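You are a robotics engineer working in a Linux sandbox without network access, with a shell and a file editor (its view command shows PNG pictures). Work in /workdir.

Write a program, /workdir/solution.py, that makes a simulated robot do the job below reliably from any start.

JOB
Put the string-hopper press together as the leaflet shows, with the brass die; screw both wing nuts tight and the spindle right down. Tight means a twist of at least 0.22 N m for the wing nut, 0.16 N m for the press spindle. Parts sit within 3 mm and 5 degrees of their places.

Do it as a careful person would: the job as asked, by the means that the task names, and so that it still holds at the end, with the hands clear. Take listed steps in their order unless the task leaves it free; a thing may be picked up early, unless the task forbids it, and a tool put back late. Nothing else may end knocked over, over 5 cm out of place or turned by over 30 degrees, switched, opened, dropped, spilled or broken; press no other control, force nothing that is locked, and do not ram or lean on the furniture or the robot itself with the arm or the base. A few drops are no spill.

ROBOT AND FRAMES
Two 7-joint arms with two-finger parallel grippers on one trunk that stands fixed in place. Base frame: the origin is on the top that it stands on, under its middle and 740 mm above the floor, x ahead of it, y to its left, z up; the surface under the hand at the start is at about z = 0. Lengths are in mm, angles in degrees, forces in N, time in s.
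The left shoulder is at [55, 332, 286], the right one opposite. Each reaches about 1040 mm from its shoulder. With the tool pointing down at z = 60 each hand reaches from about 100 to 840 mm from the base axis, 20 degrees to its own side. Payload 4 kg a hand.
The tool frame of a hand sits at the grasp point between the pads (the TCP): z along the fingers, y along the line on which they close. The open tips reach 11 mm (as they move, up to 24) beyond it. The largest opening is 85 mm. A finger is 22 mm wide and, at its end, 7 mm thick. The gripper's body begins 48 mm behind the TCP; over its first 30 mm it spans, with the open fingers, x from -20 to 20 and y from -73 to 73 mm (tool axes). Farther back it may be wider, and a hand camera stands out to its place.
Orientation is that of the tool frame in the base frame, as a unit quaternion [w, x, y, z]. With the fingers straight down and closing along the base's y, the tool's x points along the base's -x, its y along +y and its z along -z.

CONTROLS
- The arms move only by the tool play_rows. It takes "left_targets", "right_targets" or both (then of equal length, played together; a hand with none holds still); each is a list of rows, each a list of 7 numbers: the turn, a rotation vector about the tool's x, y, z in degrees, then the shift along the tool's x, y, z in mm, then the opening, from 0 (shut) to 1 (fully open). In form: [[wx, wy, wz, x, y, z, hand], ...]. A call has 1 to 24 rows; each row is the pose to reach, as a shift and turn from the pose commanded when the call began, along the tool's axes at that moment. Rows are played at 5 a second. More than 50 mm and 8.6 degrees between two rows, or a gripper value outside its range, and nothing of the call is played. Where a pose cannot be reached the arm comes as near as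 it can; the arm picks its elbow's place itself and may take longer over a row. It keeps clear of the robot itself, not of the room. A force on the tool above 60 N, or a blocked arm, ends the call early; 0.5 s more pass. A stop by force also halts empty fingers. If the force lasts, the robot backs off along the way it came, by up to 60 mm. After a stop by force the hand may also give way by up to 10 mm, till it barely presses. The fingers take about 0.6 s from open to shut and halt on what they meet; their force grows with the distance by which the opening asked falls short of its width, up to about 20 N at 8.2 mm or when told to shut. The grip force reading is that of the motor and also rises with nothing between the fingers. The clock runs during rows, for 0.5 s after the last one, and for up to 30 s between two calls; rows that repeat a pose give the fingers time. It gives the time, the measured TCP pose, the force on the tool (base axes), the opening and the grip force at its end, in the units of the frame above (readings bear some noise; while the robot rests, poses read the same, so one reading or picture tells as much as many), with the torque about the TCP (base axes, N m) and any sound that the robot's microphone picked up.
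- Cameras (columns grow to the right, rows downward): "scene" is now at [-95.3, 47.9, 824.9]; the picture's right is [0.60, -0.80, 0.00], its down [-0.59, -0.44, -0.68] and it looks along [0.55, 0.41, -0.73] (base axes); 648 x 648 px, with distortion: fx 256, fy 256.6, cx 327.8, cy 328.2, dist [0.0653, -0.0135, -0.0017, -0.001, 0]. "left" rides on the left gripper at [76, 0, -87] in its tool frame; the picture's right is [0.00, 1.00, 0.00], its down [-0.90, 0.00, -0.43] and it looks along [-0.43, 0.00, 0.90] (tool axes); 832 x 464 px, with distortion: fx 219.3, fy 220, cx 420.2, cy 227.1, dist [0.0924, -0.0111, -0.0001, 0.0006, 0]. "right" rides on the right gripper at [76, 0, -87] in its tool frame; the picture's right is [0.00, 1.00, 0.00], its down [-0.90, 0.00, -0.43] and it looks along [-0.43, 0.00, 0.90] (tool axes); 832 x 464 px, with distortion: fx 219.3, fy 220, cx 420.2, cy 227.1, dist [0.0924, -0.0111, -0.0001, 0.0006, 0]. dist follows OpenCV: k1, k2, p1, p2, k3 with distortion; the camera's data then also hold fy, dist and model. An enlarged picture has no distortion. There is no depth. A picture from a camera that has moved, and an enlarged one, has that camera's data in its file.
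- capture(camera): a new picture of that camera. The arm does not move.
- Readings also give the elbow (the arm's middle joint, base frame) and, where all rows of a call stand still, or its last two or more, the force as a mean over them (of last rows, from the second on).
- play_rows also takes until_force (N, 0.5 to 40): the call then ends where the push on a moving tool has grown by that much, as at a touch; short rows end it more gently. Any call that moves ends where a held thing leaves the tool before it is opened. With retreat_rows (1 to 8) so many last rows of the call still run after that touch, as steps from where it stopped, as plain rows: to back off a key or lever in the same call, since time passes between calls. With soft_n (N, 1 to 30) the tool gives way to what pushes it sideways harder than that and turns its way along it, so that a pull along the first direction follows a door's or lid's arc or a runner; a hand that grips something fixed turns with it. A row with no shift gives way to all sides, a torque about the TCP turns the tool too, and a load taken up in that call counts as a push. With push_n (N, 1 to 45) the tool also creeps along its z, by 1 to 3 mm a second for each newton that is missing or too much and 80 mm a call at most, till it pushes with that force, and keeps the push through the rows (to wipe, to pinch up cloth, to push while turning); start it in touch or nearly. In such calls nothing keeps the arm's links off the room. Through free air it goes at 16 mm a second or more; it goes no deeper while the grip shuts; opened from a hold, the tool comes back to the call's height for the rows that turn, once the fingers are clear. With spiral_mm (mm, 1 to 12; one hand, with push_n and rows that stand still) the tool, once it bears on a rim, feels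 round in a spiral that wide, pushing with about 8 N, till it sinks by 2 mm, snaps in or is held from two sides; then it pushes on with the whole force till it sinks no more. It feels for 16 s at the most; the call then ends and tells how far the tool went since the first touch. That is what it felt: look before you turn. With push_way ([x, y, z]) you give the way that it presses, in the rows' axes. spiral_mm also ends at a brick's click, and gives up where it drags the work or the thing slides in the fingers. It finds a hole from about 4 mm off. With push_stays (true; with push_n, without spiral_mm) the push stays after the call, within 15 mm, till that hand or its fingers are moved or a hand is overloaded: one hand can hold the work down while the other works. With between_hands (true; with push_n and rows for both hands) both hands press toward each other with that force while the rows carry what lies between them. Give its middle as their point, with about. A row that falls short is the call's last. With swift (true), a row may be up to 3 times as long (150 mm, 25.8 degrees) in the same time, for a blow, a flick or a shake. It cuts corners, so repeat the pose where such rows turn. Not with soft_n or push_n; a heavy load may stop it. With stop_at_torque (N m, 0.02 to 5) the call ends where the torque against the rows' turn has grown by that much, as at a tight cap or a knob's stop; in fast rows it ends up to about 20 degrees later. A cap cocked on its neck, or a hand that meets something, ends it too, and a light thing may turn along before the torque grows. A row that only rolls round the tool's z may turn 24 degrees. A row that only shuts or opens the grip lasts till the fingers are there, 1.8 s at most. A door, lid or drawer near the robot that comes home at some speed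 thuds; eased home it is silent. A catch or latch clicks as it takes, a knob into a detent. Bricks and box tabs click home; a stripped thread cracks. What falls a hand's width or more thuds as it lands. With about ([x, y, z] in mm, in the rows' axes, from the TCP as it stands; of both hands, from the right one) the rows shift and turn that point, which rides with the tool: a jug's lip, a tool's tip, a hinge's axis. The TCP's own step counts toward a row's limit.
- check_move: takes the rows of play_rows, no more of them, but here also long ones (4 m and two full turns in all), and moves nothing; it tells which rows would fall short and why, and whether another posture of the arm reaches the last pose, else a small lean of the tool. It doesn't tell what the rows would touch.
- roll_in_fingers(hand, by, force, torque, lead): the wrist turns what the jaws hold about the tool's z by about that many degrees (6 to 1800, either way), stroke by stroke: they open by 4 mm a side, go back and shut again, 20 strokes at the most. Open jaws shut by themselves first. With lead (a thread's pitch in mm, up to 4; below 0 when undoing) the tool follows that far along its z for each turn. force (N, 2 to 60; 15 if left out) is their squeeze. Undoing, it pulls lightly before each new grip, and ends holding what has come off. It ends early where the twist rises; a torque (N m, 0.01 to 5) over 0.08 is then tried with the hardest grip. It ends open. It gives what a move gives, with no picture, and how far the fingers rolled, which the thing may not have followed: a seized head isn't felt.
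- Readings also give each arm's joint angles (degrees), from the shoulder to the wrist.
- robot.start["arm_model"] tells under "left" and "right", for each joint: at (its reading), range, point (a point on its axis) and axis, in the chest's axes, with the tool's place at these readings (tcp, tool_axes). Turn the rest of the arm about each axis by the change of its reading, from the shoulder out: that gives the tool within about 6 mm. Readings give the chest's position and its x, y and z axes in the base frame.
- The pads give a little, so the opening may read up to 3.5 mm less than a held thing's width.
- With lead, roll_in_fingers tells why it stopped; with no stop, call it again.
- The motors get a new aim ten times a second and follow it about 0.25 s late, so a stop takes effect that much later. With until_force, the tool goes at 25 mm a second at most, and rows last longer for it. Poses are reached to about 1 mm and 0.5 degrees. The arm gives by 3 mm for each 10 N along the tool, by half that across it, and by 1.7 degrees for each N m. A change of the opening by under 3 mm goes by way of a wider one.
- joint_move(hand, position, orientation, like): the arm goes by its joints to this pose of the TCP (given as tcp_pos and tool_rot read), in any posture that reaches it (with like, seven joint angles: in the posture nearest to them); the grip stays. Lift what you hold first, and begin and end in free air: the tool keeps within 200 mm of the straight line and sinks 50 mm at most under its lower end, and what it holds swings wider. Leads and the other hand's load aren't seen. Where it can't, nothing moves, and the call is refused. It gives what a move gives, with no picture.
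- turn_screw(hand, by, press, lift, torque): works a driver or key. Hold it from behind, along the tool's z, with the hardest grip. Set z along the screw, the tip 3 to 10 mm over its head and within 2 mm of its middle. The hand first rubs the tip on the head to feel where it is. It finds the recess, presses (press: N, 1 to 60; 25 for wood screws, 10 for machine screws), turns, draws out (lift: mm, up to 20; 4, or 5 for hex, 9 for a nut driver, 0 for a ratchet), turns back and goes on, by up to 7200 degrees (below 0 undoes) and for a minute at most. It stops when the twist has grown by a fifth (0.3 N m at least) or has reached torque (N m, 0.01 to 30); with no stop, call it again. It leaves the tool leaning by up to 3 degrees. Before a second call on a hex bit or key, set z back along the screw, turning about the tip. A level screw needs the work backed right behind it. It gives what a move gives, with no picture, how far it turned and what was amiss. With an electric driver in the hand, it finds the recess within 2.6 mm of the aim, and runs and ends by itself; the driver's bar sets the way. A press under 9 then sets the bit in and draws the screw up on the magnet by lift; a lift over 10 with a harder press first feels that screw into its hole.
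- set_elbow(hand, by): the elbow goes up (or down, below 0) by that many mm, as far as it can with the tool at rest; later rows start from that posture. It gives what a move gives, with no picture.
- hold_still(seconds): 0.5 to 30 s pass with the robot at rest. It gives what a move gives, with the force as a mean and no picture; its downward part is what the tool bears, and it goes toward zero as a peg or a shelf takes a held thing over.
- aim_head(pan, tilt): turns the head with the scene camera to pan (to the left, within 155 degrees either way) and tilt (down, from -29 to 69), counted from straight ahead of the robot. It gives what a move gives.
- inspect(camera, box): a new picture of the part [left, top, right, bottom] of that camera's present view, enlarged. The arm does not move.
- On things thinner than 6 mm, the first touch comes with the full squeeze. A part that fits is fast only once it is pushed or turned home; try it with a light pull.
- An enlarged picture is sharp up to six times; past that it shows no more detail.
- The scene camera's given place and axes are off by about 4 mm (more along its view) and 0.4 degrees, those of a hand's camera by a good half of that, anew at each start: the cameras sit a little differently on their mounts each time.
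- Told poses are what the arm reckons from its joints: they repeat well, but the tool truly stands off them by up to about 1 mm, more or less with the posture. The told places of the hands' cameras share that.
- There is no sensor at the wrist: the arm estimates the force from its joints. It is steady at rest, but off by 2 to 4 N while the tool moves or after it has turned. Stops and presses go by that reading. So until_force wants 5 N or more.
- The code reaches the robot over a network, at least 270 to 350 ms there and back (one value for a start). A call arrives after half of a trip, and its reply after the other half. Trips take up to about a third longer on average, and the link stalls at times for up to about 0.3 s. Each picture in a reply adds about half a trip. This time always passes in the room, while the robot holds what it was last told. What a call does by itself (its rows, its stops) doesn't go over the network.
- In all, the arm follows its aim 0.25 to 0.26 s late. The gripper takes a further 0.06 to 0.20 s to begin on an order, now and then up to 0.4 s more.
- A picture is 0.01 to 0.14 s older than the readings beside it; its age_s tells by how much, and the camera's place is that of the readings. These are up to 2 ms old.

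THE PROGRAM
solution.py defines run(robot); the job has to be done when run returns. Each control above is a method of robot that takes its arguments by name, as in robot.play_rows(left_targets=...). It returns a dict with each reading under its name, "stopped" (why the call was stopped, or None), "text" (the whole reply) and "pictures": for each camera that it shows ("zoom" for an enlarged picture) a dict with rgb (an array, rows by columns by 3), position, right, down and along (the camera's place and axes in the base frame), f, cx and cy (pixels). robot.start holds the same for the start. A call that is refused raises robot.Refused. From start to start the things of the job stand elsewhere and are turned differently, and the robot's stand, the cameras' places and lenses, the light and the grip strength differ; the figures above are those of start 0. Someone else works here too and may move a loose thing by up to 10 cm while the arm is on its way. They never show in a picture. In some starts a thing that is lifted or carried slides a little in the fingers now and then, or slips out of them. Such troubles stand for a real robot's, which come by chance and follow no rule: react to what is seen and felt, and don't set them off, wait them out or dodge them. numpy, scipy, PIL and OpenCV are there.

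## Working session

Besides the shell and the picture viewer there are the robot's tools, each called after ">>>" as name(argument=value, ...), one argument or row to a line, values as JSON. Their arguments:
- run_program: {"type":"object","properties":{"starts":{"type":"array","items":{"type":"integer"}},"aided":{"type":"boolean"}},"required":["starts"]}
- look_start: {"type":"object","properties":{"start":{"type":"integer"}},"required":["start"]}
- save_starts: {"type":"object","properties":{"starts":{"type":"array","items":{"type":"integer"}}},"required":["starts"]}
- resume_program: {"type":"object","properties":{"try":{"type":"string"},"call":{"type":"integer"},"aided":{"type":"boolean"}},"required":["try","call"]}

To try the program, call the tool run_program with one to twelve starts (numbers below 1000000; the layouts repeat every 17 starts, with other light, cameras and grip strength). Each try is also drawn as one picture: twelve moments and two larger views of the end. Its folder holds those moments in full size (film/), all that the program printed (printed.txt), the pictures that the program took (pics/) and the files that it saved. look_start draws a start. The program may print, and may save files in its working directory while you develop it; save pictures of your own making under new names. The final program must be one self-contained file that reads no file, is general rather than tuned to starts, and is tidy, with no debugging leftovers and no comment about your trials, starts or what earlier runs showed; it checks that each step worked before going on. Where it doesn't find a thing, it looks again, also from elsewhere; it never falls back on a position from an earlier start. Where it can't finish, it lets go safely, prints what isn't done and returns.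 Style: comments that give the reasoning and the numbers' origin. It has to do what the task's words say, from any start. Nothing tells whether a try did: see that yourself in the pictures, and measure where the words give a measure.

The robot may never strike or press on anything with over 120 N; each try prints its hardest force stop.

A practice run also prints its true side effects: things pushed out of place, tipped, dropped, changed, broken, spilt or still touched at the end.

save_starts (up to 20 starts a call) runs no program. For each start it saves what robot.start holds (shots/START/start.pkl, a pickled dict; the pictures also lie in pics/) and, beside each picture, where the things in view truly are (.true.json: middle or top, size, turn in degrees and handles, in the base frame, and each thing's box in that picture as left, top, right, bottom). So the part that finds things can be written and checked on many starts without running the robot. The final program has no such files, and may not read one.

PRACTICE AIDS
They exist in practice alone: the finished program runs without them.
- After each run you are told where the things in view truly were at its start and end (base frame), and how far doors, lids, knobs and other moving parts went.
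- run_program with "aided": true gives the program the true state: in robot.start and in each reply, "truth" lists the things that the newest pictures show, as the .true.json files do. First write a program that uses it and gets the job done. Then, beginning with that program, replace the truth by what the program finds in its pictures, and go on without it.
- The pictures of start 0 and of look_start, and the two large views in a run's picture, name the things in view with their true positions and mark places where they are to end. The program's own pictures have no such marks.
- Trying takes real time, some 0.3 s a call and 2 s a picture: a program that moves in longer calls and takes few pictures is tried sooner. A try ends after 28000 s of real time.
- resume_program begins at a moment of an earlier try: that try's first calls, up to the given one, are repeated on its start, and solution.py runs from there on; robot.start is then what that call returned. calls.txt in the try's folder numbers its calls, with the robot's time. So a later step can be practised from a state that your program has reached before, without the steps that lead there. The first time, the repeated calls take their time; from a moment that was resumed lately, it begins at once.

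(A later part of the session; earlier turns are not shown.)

```bash
cd /workdir && sed -n 270,330p src/k_job.py; cat src/h_things.py; cat dev/p0.py
```

```text
        """Goes down toward the pose until the held part touches."""
        stopped = self.arm.move([pose], mm=2.5, until_force=TOUCH)
        if not self.still_holding():
            raise Trouble(stopped or "it slipped out")

    def put(self, part):
        """Takes the held part to the press, or to the table if this grasp doesn't get it there."""
        move = self.planner.next_move(part, (self.arm, self.grasp))
        if move.to_press:
            self.insert(part, inverse(self.stand.pose) @ move.goal @ inverse(self.grasp.pose))
        else:
            self.set_down(move.goal)

    def set_down(self, pose):
        self.fly_before(pose, shift(z=NEAR) @ pose)  # a part that has slid touches down early
        self.lower(shift(z=-6) @ pose)
        self.let_go()

    def insert(self, part, goal):
        """Leads the held part to the goal, a pose in the stand's frame."""
        end = goal[2, 3] - part.seat[2, 3]

        def tool_at(height):
            return self.stand.pose @ shift(z=height - end) @ goal @ self.grasp.pose

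        def held_up():  # by more than the error of the heights, and with much of its way to go
            return self.arm.pose[2, 3] > tool_at(end + max(3, (part.entry - end) / 4))[2, 3]

        # The part and its place are seen from the same pose, so that errors of the camera cancel.
        self.fly_before(tool_at(end), tool_at(part.entry + OVER_ENTRY))
        self.arm.settle()
        self.measure_grasp()
        self.measure_stand(apply(part.seat, part.entry * Z), part.shape.radius + 25)
        self.arm.go_exactly(tool_at(part.entry + 4))
        self.lower(tool_at(end if end > part.loose + 1 else end - 4))
        if held_up() and part.shape is not NUT:  # a nut hardly sinks onto its stud
            self.arm.feel_down()
        if held_up():
            raise Trouble("it met something on its way in")
        if part.shape is NUT:
            self.start_thread(part)
        self.let_go()

    # Screwing.

    def stroke(self, part, grasp, angle, torque=SNUG, degrees=8):
        """Turns the part in the fingers clockwise and follows its thread down. Returns how far,
        and whether the torque was reached."""
        start = self.arm.aim
        axis = place_of(start @ inverse(grasp.pose))
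        poses = [turned_about(axis, shift(z=-part.pitch * a / 360) @ turn(z=-a), start)
                 for a in np.linspace(0, angle, 2 + int(angle / degrees))[1:]]
        stopped = self.arm.move(poses, degrees=degrees, stop_at_torque=torque)
        if stopped and "torque" not in stopped:
            raise Trouble(stopped)
        return (heading(start[:, 0]) - heading(self.arm.pose[:, 0]) + 90) % 360 - 90, bool(stopped)

    def start_thread(self, nut):
        """Gives the held nut half a turn and tries with a light pull whether it has caught."""
        turned, _ = self.stroke(nut, self.grasp, 180)
        if not self.arm.move([shift(z=6) @ self.arm.aim], mm=1, until_force=TOUCH):
# ---------------------------------------------------------------------------------------------
# The things of the job: how each can lie, how it can be held and where it goes.
# ---------------------------------------------------------------------------------------------

Grasp = namedtuple("Grasp", "pose width cost")  # the tool's pose in the frame of the part
FINGER_PLAY = 14.0  # how much wider than a part the fingers are as they come and go
HEADINGS = np.array([turn(z=angle) for angle in range(0, 360, 15)])
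LOOK_ALIKES = {DIE: [BARREL], BARREL: [DIE]}  # from above, both are brass rings
MAKESHIFT = 8.0  # the cost of a grasp in which a part may turn any way as the fingers close


def crossings(points, boxes, direction, margins=0.0):
    """Where the line through each point enters and leaves each box grown by the margin."""
    direction = np.where(np.abs(direction) < 1e-6, 1e-6, direction)
    middle = (boxes.mean(1) - points[:, None]) / direction
    half = (np.ptp(boxes, axis=1) / 2 + np.reshape(margins, (-1, 1, 1))) / np.abs(direction)
    return (middle - half).max(2), (middle + half).min(2)


def grasps_from(shape, frame, width, cost=0.0):
    """Grasps that close along the frame's y and reach down its z as far as its origin, with the
    tool leaning by any angle at which the hand stays off the shape; the straight one first."""
    for lean in sorted(range(-90, 91, 15), key=abs):
        # The frame's z crosses the pads 7 mm behind their tips, toward their lower corner.
        pose = (turn(y=lean) @ turn(x=180)
                @ shift(-np.clip(lean / 6, -5, 5), 0, 7 - tips_ahead(width)))
        pose = frame @ shift(z=-apply(pose, corners_of(hand_boxes(width)[0]))[:, 2].min()) @ pose
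        points = apply(inverse(pose), shape.points)
        enter, leave = crossings(points, hand_boxes(width + 1), Z)
        if not np.any((enter < leave) & (leave > -1) & (enter < 20)):
            yield Grasp(pose, width, cost)
            if not np.allclose(frame[:2, 2:], 0):  # else the part's symmetry gives this one
                yield Grasp(pose @ turn(z=180), width, cost)


def resting(shape, orientation):
    """The pose in which the shape, turned like this, touches the table under the origin."""
    x, y, _ = apply(orientation, shape.middle)
    return shift(-x, -y, -shape.foot(orientation)) @ orientation


def pinch_of_lying(shape, orientation, point, cost):
    """The pinch, for grasps_from, that reaches down to the table at a point of the lying shape."""
    rest = resting(shape, orientation)
    points, x = apply(rest, shape.points), apply(rest, point)[0]
    across = points[np.abs(points[:, 0] - x) < 11, 1]
    return inverse(rest) @ shift(x, (across.min() + across.max()) / 2), np.ptp(across), cost


def makeshift_grasps(part):
    """Grasps from all sides of a part as it lies, good only for getting it out of a corner."""
    shape = part.shape
    ends = spread_out(shape.points, int(shape.radius / 16))[:3].reshape(-1, 3)
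    points = [shape.middle, *(0.6 * ends + 0.4 * shape.middle)]
    pinches = [pinch_of_lying(shape, turned @ part.pose, point, MAKESHIFT)
               for point in points for turned in HEADINGS]
    widest = max(44, min(width for _, width, _ in pinches) + 8)  # a nut may be held any way round
    return [grasp for pinch in pinches if pinch[1] < widest for grasp in grasps_from(shape, *pinch)]


class Thing:
    """rests: the ways it can lie, the usual one first; it may be set down in the first `steady`
    of them. pinches: frames and widths for grasps_from. seat: its place in the stand's frame.
    Counted up from there, entry is the height at which it meets the press, guided that from which
    on it may be let go, and loose that at which it stays until it is screwed on by its pitch.
    least_match: from which match of its edges on a sighting is believed."""

    def __init__(self, shape, rests, pinches=(), seat=np.eye(4), entry=0.0, guided=0.0, loose=0.0,
                 pitch=0.0, steady=None, least_match=0.55):
        self.shape, self.name, self.least_match = shape, shape.name, least_match
        self.rests = [resting(shape, orientation) for orientation in rests]
        self.steady_rests = self.rests[:steady]
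        self.grasps = [grasp for pinch in pinches for grasp in grasps_from(shape, *pinch)]
        self.symmetries = np.array([turn(z=angle) for angle in range(0, 360, shape.period or 15)])
        self.seat, self.pitch = seat, pitch
        self.entry, self.guided, self.loose = entry, guided, loose
        self.pose = None  # where it is taken to be
        self.found = False  # whether a picture has confirmed that
        self.turned = 0.0  # how far it has been screwed on
        self.mounted = False


def things_in_order():
    """The stand, then the parts in the order of the leaflet."""
    upright, sideways, upside_down = np.eye(4), turn(y=90), turn(y=180)
    # A fallen nut lies on its body, mostly with one wing down, or leans or stands on both wings.
    fallen_nut = [*(turn(x=90) @ turn(z=roll) for roll in (22, -22, 0)), turn(x=121), upside_down]
    # It is taken by the tips of its wings. These slide on pads that are 22 degrees askew to them,
    # so the hand tilts by half of that, with the lower finger on the table.
    wing_tips = [(shift(z=19) @ turn(z=askew) @ turn(x=-90) @ turn(z=90) @ shift(z=-5.5), 41.5, 4)
                 for askew in (11, -11)]
    wing_tips += [pinch_of_lying(NUT, turn(z=90) @ way, 19 * Z, 4) for way in fallen_nut[2:]]
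    # Rests, seats and heights follow from the shapes; a pitch is how far one turn takes it down.
    # The first pinch of each part ends just above what the part goes into; those off its middle
    # or on a slim spot cost extra. Steel on the grey table shows fainter edges than the rest.
    return [
        Thing(STAND, [upright], least_match=0.42),
        Thing(DIE, [upright, sideways, upside_down],
              [(shift(z=7), 58), (shift(z=14) @ upside_down, 58)], shift(z=66), entry=6),
        Thing(BARREL, [upright, sideways],
              [(shift(z=28), 51), (shift(z=28) @ upside_down, 51)], shift(z=69), entry=13),
        Thing(PISTON, [upright, turn(y=100), upside_down],
              [(shift(z=58), 24), (shift(z=24), 24), (shift(z=15) @ upside_down, 44)],
              shift(z=69), entry=56, steady=2),
        Thing(BRIDGE, [upright, sideways, turn(x=90), upside_down],
              [(shift(z=2), 26), (shift(z=14) @ upside_down, 26),
               (shift(16, 0, 2), 26, 3), (shift(z=17.5) @ turn(z=90), 25, 5),
               *((shift(26, 0, 8) @ turn(x=side) @ shift(z=-8), 16, 3) for side in (90, -90))],
              BRIDGE_SEAT, entry=25, least_match=0.5),
        *(Thing(NUT, [upright, *fallen_nut],
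                [*((shift(z=1.5) @ turn(z=askew), 19, abs(askew) / 24) for askew in (0, 24, -24)),
                 (shift(z=12) @ turn(z=90), 41.5, 3), *wing_tips],
                side @ shift(STUD, 0, 185), entry=9, guided=7.5, loose=7.5, pitch=1.25)
          for side in BOTH_SIDES),
        Thing(SPINDLE, [turn(x=lean) for lean in (95.6, 75, 60, 45, 30, 0)],
              [(shift(z=75), 18), (shift(z=14) @ turn(z=90), 13.4),
               *((shift(end, 0, 81) @ turn(x=90) @ shift(z=-7), 18, 3) for end in (21, -21))],
              shift(z=143), entry=48, guided=36, loose=11, pitch=1.75, steady=1, least_match=0.42)]


import os; os.environ['OPENBLAS_NUM_THREADS']='1'
import sys,time,glob; sys.path.insert(0,'/workdir/dev')
from data import *
from logm import sheet
for f in sorted(glob.glob('/workdir/src/*.py')): exec(compile(open(f).read(),f,'exec'))
np.set_printoptions(precision=1,suppress=True,linewidth=200)
SH={'press stand':STAND,'brass die':DIE,'press barrel':BARREL,'wooden piston':PISTON,'press bridge':BRIDGE,'wing nut':NUT,'press spindle':SPINDLE}
def tpose(t):
    sh=SH[t['name']]
    if sh is SPINDLE: return shift(*t['centre'])@turn(z=t['yaw'])@turn(x=t['tilt'])@shift(z=-45)
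    return shift(*t['centre'][:2])@turn(z=t['yaw'])
def overlay(v,sh,pose,im=None,col=(0,255,255),others=()):
    im=v.rgb.copy() if im is None else im
    e,_=visible_edges(sh,pose,v,others)
    for p in v.pixels(apply(pose,e[:,:3])): cv2.circle(im,(int(p[0]*8),int(p[1]*8)),8,col,-1,cv2.LINE_AA,3)
    return im
class Fake:
    start=pickle.load(open('/workdir/shots/0/start.pkl','rb')); n=0
    def check_move(self,**k): self.n+=1; return {'text':''}
def cloud(s):
    f=f'/tmp/cloud{s}.pkl'
    if not os.path.exists(f):
        L=load(s); MT=pickle.load(open('/workdir/dev/mounts.pkl','rb')); M0=inverse(toolpose(L[1]))@campose(L[1]); P=[]
        for k in range(4):
            vs=[View(c,campose(c)@inverse(M0)@MT[s],apply(toolpose(c),corners_of(hand_boxes(c['width'])[:9]))) for c in L if c['stop']==k and c['tag'].startswith('wide')]
            P.append(edge_points(vs[0],vs[1:]))
        pickle.dump((np.vstack(P),truths(L),L[0]['side']),open(f,'wb'))
    return pickle.load(open(f,'rb'))
def world(s):
    P,TT,side=cloud(s); rb=Fake(); TH=things_in_order(); arms={k:Arm(rb,k) for k in ('left','right')}; arm=arms[side]
    room=Room(TH,[a.shoulder for a in arms.values()]); TT=list(TT)
    for t in TH:
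        k=next(i for i,x in enumerate(TT) if SH.get(x['name']) is t.shape); room.place(t,tpose(TT.pop(k)))
    room.cloud=P; room.sift_cloud(); arm.pose=arm.over(place_of(TH[0].pose),360)
    other=[a for a in arms.values() if a is not arm][0]; other.parked=True
    return rb,TH,arm,room,Planner([arm,other],room)
def lean(p): return round(angle_between(p[:3,2],-Z))
def plot(room,TH,k=1.3,n=950):
    st=place_of(TH[0].pose); im=np.full((n,n,3),255,np.uint8); px=lambda p:(int(n/2+k*(p[0]-st[0])),int(n/2-k*(p[1]-st[1])))
    for t in TH:
        if t.pose is not None:
            for p in apply(t.pose,t.shape.points): cv2.circle(im,px(p),0,(0,0,0),-1)
    for p in room.columns: cv2.circle(im,px(p),1,(0,0,0),-1)
    for p in room.clutter[np.argsort(room.clutter[:,2])]:
        cv2.circle(im,px(p),2,cv2.applyColorMap(np.uint8([[255*(min(p[2],270)/270)**.5]]),cv2.COLORMAP_JET)[0,0,::-1].tolist(),-1)
    return im
def records(run):
    f=open(glob.glob(f'/workdir/runs/{run}/log.pkl')[0],'rb')
    while True:
        try: yield pickle.load(f)
        except Exception: return
def jpg(b): return np.ascontiguousarray(cv2.imdecode(b,1)[...,::-1])
def mkview(x):
    _,n,pic,pose,tool,w,truth,st=x
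    v=View({**pic,'rgb':jpg(pic['jpg'])},pose,apply(tool,corners_of(hand_boxes(w)[:10]))); v.tool,v.truth,v.state,v.n,v.width=tool,truth,st,n,w; return v
def getview(run,n): return next(mkview(x) for x in records(run) if x[0]=='view' and x[1]==n)
def restored(run,n):
    "room and things at the last checkpoint up to call n, with the things as at the last view up to n"
    R=[x for x in records(run) if x[1]<=n and x[0] in('state','view')]
    d=[x for x in R if x[0]=='state'][-1][2]; last=R[-1][-1]
    rb=Fake(); TH=things_in_order()
    for t,x in zip(TH,last['things']): vars(t).update(x)
    def mk(cls,x,**k): o=cls.__new__(cls); vars(o).update(x,**k); return o
    arms=[mk(Arm,x,robot=rb) for x in d['arms']]; room=mk(Room,d['room'],things=TH)
    for a in arms: a.aim=a.pose; a.flattest=85 if a is arms[0] and room.is_low_round(a.shoulder) else 60
    room.columns=Room(TH,room.shoulders).columns
    return rb,TH,arms,room,Planner(arms,room)
def why(pl,part):
    room=pl.room; st=pl.stations(part,pl.obstacles(part)); obs=np.vstack([room.obstacles(part),room.columns])
    print('spots',[[place_of(s)[:2] for s in room.free_spots(part,a.shoulder)] for a in pl.arms])
    for arm in pl.arms:
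        for gi,g in enumerate(part.grasps):
            rc=pl.rough_costs(part,arm,g,st[0],len(st[0]))
            if np.isfinite(rc).any():
                cr=[crampedness(p@g.pose,g.width,obs) if np.isfinite(c) else np.nan for p,c in zip(st[0],rc)]
                mid=np.vstack(st[1:-1]); rm=pl.rough_costs(part,arm,g,mid,len(mid)); up=mid[:,2,2]>.99
                print(arm.side,gi,g.width,g.cost,'lean',lean(g.pose),rc[:4],cr[:4],'set up',rm[up].min().round(1),'set other',rm[~up].min().round(1))
```

```bash
cd /workdir && cat src/*.py > solution.py && python3 -c "import solution" && cp solution.py dev/clean_046.py && cat src/a_geometry.py src/f_arm.py
```

```text
"""Puts the string-hopper press together in the order of its leaflet: brass die, barrel, piston,
bridge, two wing nuts, spindle.

Each part is described once, as a few solids. The hand's camera finds it by its colour and then
fits its edges, which gives its pose to about a millimetre. Whatever else stands on the table is
known only as points in space, and is kept clear of. A planner picks the arm, the grasp and the way
through the air, and sets a part down for a new grasp if it lies badly.

Nothing is taken on trust. A part is looked at before it is taken, in the hand, and on the press,
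and a screw is turned until the wrist feels its torque. If a part has been moved or has slipped
out, it is searched for and the job goes on from what is seen.
"""
import itertools
from collections import namedtuple
from contextlib import suppress
from copy import copy
from functools import cache, cached_property

import cv2
import numpy as np
from scipy.spatial import ConvexHull, KDTree
from scipy.spatial.transform import Rotation

# ---------------------------------------------------------------------------------------------
# Poses: 4 x 4 matrices. Lengths in mm, angles in degrees.
# ---------------------------------------------------------------------------------------------

X, Z = np.eye(3)[[0, 2]]


def shift(x=0.0, y=0.0, z=0.0):
    pose = np.eye(4)
    pose[:3, 3] = x, y, z
    return pose


def turn(x=0.0, y=0.0, z=0.0):
    """The pose that turns by this rotation vector."""
    pose = np.eye(4)
    pose[:3, :3] = cv2.Rodrigues(np.radians([x, y, z]))[0]
    return pose


def turn_of(pose):
    """The rotation vector of a pose, or of each in a stack of poses."""
    return np.degrees(Rotation.from_matrix(pose[..., :3, :3]).as_rotvec())


def inverse(pose):
    return np.linalg.inv(pose)


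def place_of(pose):
    return pose[..., :3, 3]


def apply(pose, points):
    return np.asarray(points, float) @ pose[:3, :3].T + pose[:3, 3]


def length(vectors):
    return np.linalg.norm(vectors, axis=-1)


def unit(vectors):
    return vectors / np.maximum(length(vectors), 1e-9)[..., None]


def heading(vector):
    return np.degrees(np.arctan2(vector[1], vector[0]))


def wrapped(angle, period=360.0):
    return (angle + period / 2) % period - period / 2


def angle_between(a, b):
    return np.degrees(np.arccos(np.clip(unit(a) @ unit(b), -1, 1)))


def turned_about(point, rotation, pose):
    """The pose after a turn (in base axes) about a point."""
    return shift(*point) @ rotation @ shift(*-np.asarray(point)) @ pose


def within(a, b, mm, degrees):
    miss = inverse(a) @ b
    return length(place_of(miss)) <= mm and length(turn_of(miss)) <= degrees


# ---------------------------------------------------------------------------------------------
# One arm: what it can reach, and its moves.
# ---------------------------------------------------------------------------------------------

UPPER_ARM, FOREARM, WRIST_TO_TCP = 420.8, 314.3, 310.0  # from the joints in the arm model
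# How far the upper arm may lean and still clear a leaflet's top: beside its column, farther off.
STEEP_ARM, FLAT_ARM = 60.0, 85.0
FULLY_OPEN = 85.0
ROWS_A_CALL = 24


class Trouble(Exception):
    """A step did not go as it should; the text says how."""


class NoWay(Trouble):
    """The arm does not get there, and has stayed in free air."""


class Lost(Exception):
    """The job can't be finished; the text says why."""


def stepped(start, poses, mm, degrees):
    """The way from start through the poses, cut into steps no longer than mm and degrees."""
    steps = []
    for a, b in zip([start, *poses], poses):
        way, rotation = place_of(inverse(a) @ b), turn_of(inverse(a) @ b)
        count = max(1, int(np.ceil(max(length(way) / mm, length(rotation) / degrees) - 0.02)))
        steps += [a @ shift(*way * share) @ turn(*rotation * share)
                  for share in np.arange(1, count + 1) / count]
    return steps


def as_rows(start, poses, opening):
    rows = [np.zeros(7)]
    for move in inverse(start) @ np.array(poses):
        rotation = turn_of(move)
        if length(rotation - rows[-1][:3]) > 180:  # past half a turn, go on round the same way
            rotation -= 360 * unit(rotation)
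        rows.append(np.hstack([rotation, place_of(move), np.clip(opening / FULLY_OPEN, 0, 1)]))
    return np.array(rows[1:]).tolist()


class Arm:
    def __init__(self, robot, side):
        self.robot, self.side = robot, side
        joints = np.array(robot.start["arm_model"][side]["point"]) + robot.start["chest position"]
        self.shoulder = np.array([*joints[0, :2], joints[1, 2]])
        self.note(robot.start)
        # Rows count from the commanded pose, off which a grip may pull the tool.
        self.aim, self.opening = self.pose, FULLY_OPEN
        self.flattest, self.parked, self.refused = STEEP_ARM, False, []

    def note(self, reply):
        def reading(name):
            return np.array(reply[f"{self.side}_{name}"], float)

        self.pose = shift(*reading("tcp_pos"))
        self.pose[:3, :3] = Rotation.from_quat(np.roll(reading("tool_rot"), -1)).as_matrix()
        self.width, self.elbow = float(reading("width")), reading("elbow")
        self.joints = reading("joint angles")
        self.joints[::2] *= 1 if self.side == "left" else -1  # the right arm counts these backwards

    def postures(self, poses):
        """For each pose, with the elbow straight up: the arm's heading, the bends of shoulder and
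        elbow, and the wrist's roll, bend and roll."""
        wrist = place_of(poses) - WRIST_TO_TCP * poses[..., :3, 2] - self.shoulder
        span, bearing = length(wrist), np.arctan2(wrist[..., 1], wrist[..., 0])
        elbow = np.arccos(np.clip((span ** 2 - UPPER_ARM ** 2 - FOREARM ** 2)
                                  / (2 * UPPER_ARM * FOREARM), -1, 1))
        shoulder = np.arccos(wrist[..., 2] / span) - np.arctan2(
            FOREARM * np.sin(elbow), UPPER_ARM + FOREARM * np.cos(elbow))
        out = np.stack([np.cos(bearing), np.sin(bearing), 0 * bearing], -1)
        slope = (shoulder + elbow)[..., None]
        forearm = np.stack([out * np.cos(slope) - Z * np.sin(slope), np.cross(Z, out),
                            out * np.sin(slope) + Z * np.cos(slope)], -2)
        m = forearm @ poses[..., :3, :3]
        bent = np.where(m[..., 0, 2] < -0.5 * np.abs(m[..., 1, 2]), -1, 1)  # rather than roll > 115
        return np.degrees(np.stack([
            bearing, shoulder, elbow, np.arctan2(bent * m[..., 1, 2], bent * m[..., 0, 2]),
            bent * np.arccos(np.clip(m[..., 2, 2], -1, 1)),
            np.arctan2(-bent * m[..., 2, 1], bent * m[..., 2, 0])], -1))

    def pose_in(self, posture):
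        bearing, shoulder, elbow, roll, bend, tool_roll = posture
        return (shift(*self.shoulder) @ turn(z=bearing) @ turn(y=shoulder) @ shift(z=UPPER_ARM)
                @ turn(y=elbow) @ shift(z=FOREARM) @ turn(z=roll) @ turn(y=bend)
                @ turn(z=tool_roll + 180) @ shift(z=WRIST_TO_TCP))

    def strain(self, poses):
        """0 for a pose that comes easy, a few units near a joint's end, infinite out of reach."""
        angles = self.postures(poses)
        # Some degrees inside the joints' ranges. The last roll gets all the way round, since the
        # arm swings its elbow aside when that joint nears its end.
        spare = np.minimum(angles - [-150, -60, 14, -160, -60, -185],
                           [150, self.flattest, 142, 160, 112, 185] - angles)
        near_ends = np.sum(np.clip(1 - spare / [20, 20, 10, 30, 15, 150], 0, 1) ** 2, -1)
        straight_wrist = np.clip(1 - angles[..., 4] / 25, 0, 1)  # where its two rolls race
        return np.where(spare.min(-1) < 0, np.inf, near_ends + 2 * straight_wrist)

    def over(self, point, height):
        """An easy upright pose, as nearly over the point as the arm gets at that height."""
        out = np.asarray(point)[:2] - self.shoulder[:2]
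        return (shift(*self.shoulder[:2], height) @ turn(z=np.clip(heading(out), -90, 90))
                @ shift(np.clip(length(out), 260, 560)) @ turn(x=180))

    def between(self, start, goal):
        """Poses from start to goal with each joint turning evenly, so that none meets its end."""
        a, b = self.postures(np.array([start, goal]))
        if abs(a[5]) > 120:
            a[5] = self.joints[6] + wrapped(a[5] - self.joints[6])
        poses = np.array([self.pose_in(a + (b - a) * share) for share in np.linspace(0, 1, 9)])
        moves = inverse(poses[:-1]) @ poses[1:]
        count = int(8 * np.max([length(place_of(moves)) / 30, length(turn_of(moves)) / 7.5]))
        return np.array([self.pose_in(a + (b - a) * s) for s in np.linspace(0, 1, count + 2)])

    def can_follow(self, poses):
        """Asks the robot whether it would get through these poses from where it is."""
        some = np.linspace(0, len(poses) - 1, min(len(poses), ROWS_A_CALL))
        rows = as_rows(self.aim, [poses[int(i)] for i in some], self.opening)
        return "fall short" not in self.robot.check_move(**{self.side + "_targets": rows})["text"]

    def refuses(self, pose):
        """Whether the robot has said, now or before, that this arm can't come down to the pose.
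        It is not asked about a parked arm, in whose way the other may just be."""
        if any(within(known, pose, 10, 5) for known in self.refused):
            return True
        above = shift(z=max(0, 150 - pose[2, 3])) @ pose
        if self.parked or self.can_follow([*self.between(self.pose, above), pose]):
            return False
        self.refused.append(pose)
        return True

    def move(self, poses, mm=40.0, degrees=8.0, opening=None, **stops):
        """Goes through the poses at so many mm and degrees a row (the robot takes up to 50 and
        8.6). Returns why it stopped, if it did."""
        self.opening = self.opening if opening is None else opening
        steps = stepped(self.aim, poses, mm, degrees)
        for some in np.array_split(steps, -(-len(steps) // ROWS_A_CALL)):
            rows = as_rows(self.aim, some, self.opening)
            reply = self.robot.play_rows(**{self.side + "_targets": rows}, **stops)
            self.note(reply)
            self.aim = self.pose if reply["stopped"] else some[-1]
            if reply["stopped"]:
                return reply["stopped"]
        return None

    def go(self, poses, leeway=4, **how):
        """A move in free air that has to get to its end, within so many mm and degrees."""
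        stopped = self.move(poses, **how)
        self.aim = self.pose
        if stopped or not within(poses[-1], self.pose, leeway, leeway):
            raise Trouble(stopped or "the arm fell short of its pose")

    def travel(self, poses, mm):
        """A long move, in stages after each of which the elbow is seen to."""
        steps = stepped(self.aim, poses, mm, 8)
        for stage in np.array_split(steps, -(-len(steps) // 8)):
            start, shoulder = self.pose, self.joints[1]
            self.go(stage, mm=mm)
            self.raise_elbow()
            if self.joints[1] > max(shoulder, self.flattest) + 2:
                self.go([*stage[::-1], start], mm=mm)
                raise NoWay("the elbow would come too low")

    def cross_over(self, goal):
        """Goes from one pose above everything to another, and opens the hand fully."""
        self.go(self.between(self.pose, goal), leeway=60, opening=FULLY_OPEN)
        self.raise_elbow()
        self.settle()

    def raise_elbow(self):
        """The elbow drifts aside as the tool turns; there it costs reach and nears the room."""
        top = self.shoulder[2] + UPPER_ARM * np.cos(np.radians(self.postures(self.pose)[1]))
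        if top - self.elbow[2] > 15:
            self.note(self.robot.set_elbow(hand=self.side, by=float(top - self.elbow[2])))

    def grip(self, opening):
        self.move([self.aim], opening=opening)  # such a row lasts till the fingers are there

    def settle(self):
        self.note(self.robot.hold_still(seconds=0.5))

    def feel_down(self):
        """Presses the held part down lightly and feels round with it for its opening."""
        self.move([self.aim] * 2, push_n=8, spiral_mm=6, push_way=(-self.aim[2, :3]).tolist())

    def go_exactly(self, pose):
        """Poses are reached to about a millimetre; a move by what is missing takes most of it up.
        The parts fit each other with 0.6 mm of play."""
        for _ in range(3):
            self.go([pose, pose, pose], mm=15)
            if length((place_of(pose) - place_of(self.pose))[:2]) < 0.35:
                break
```

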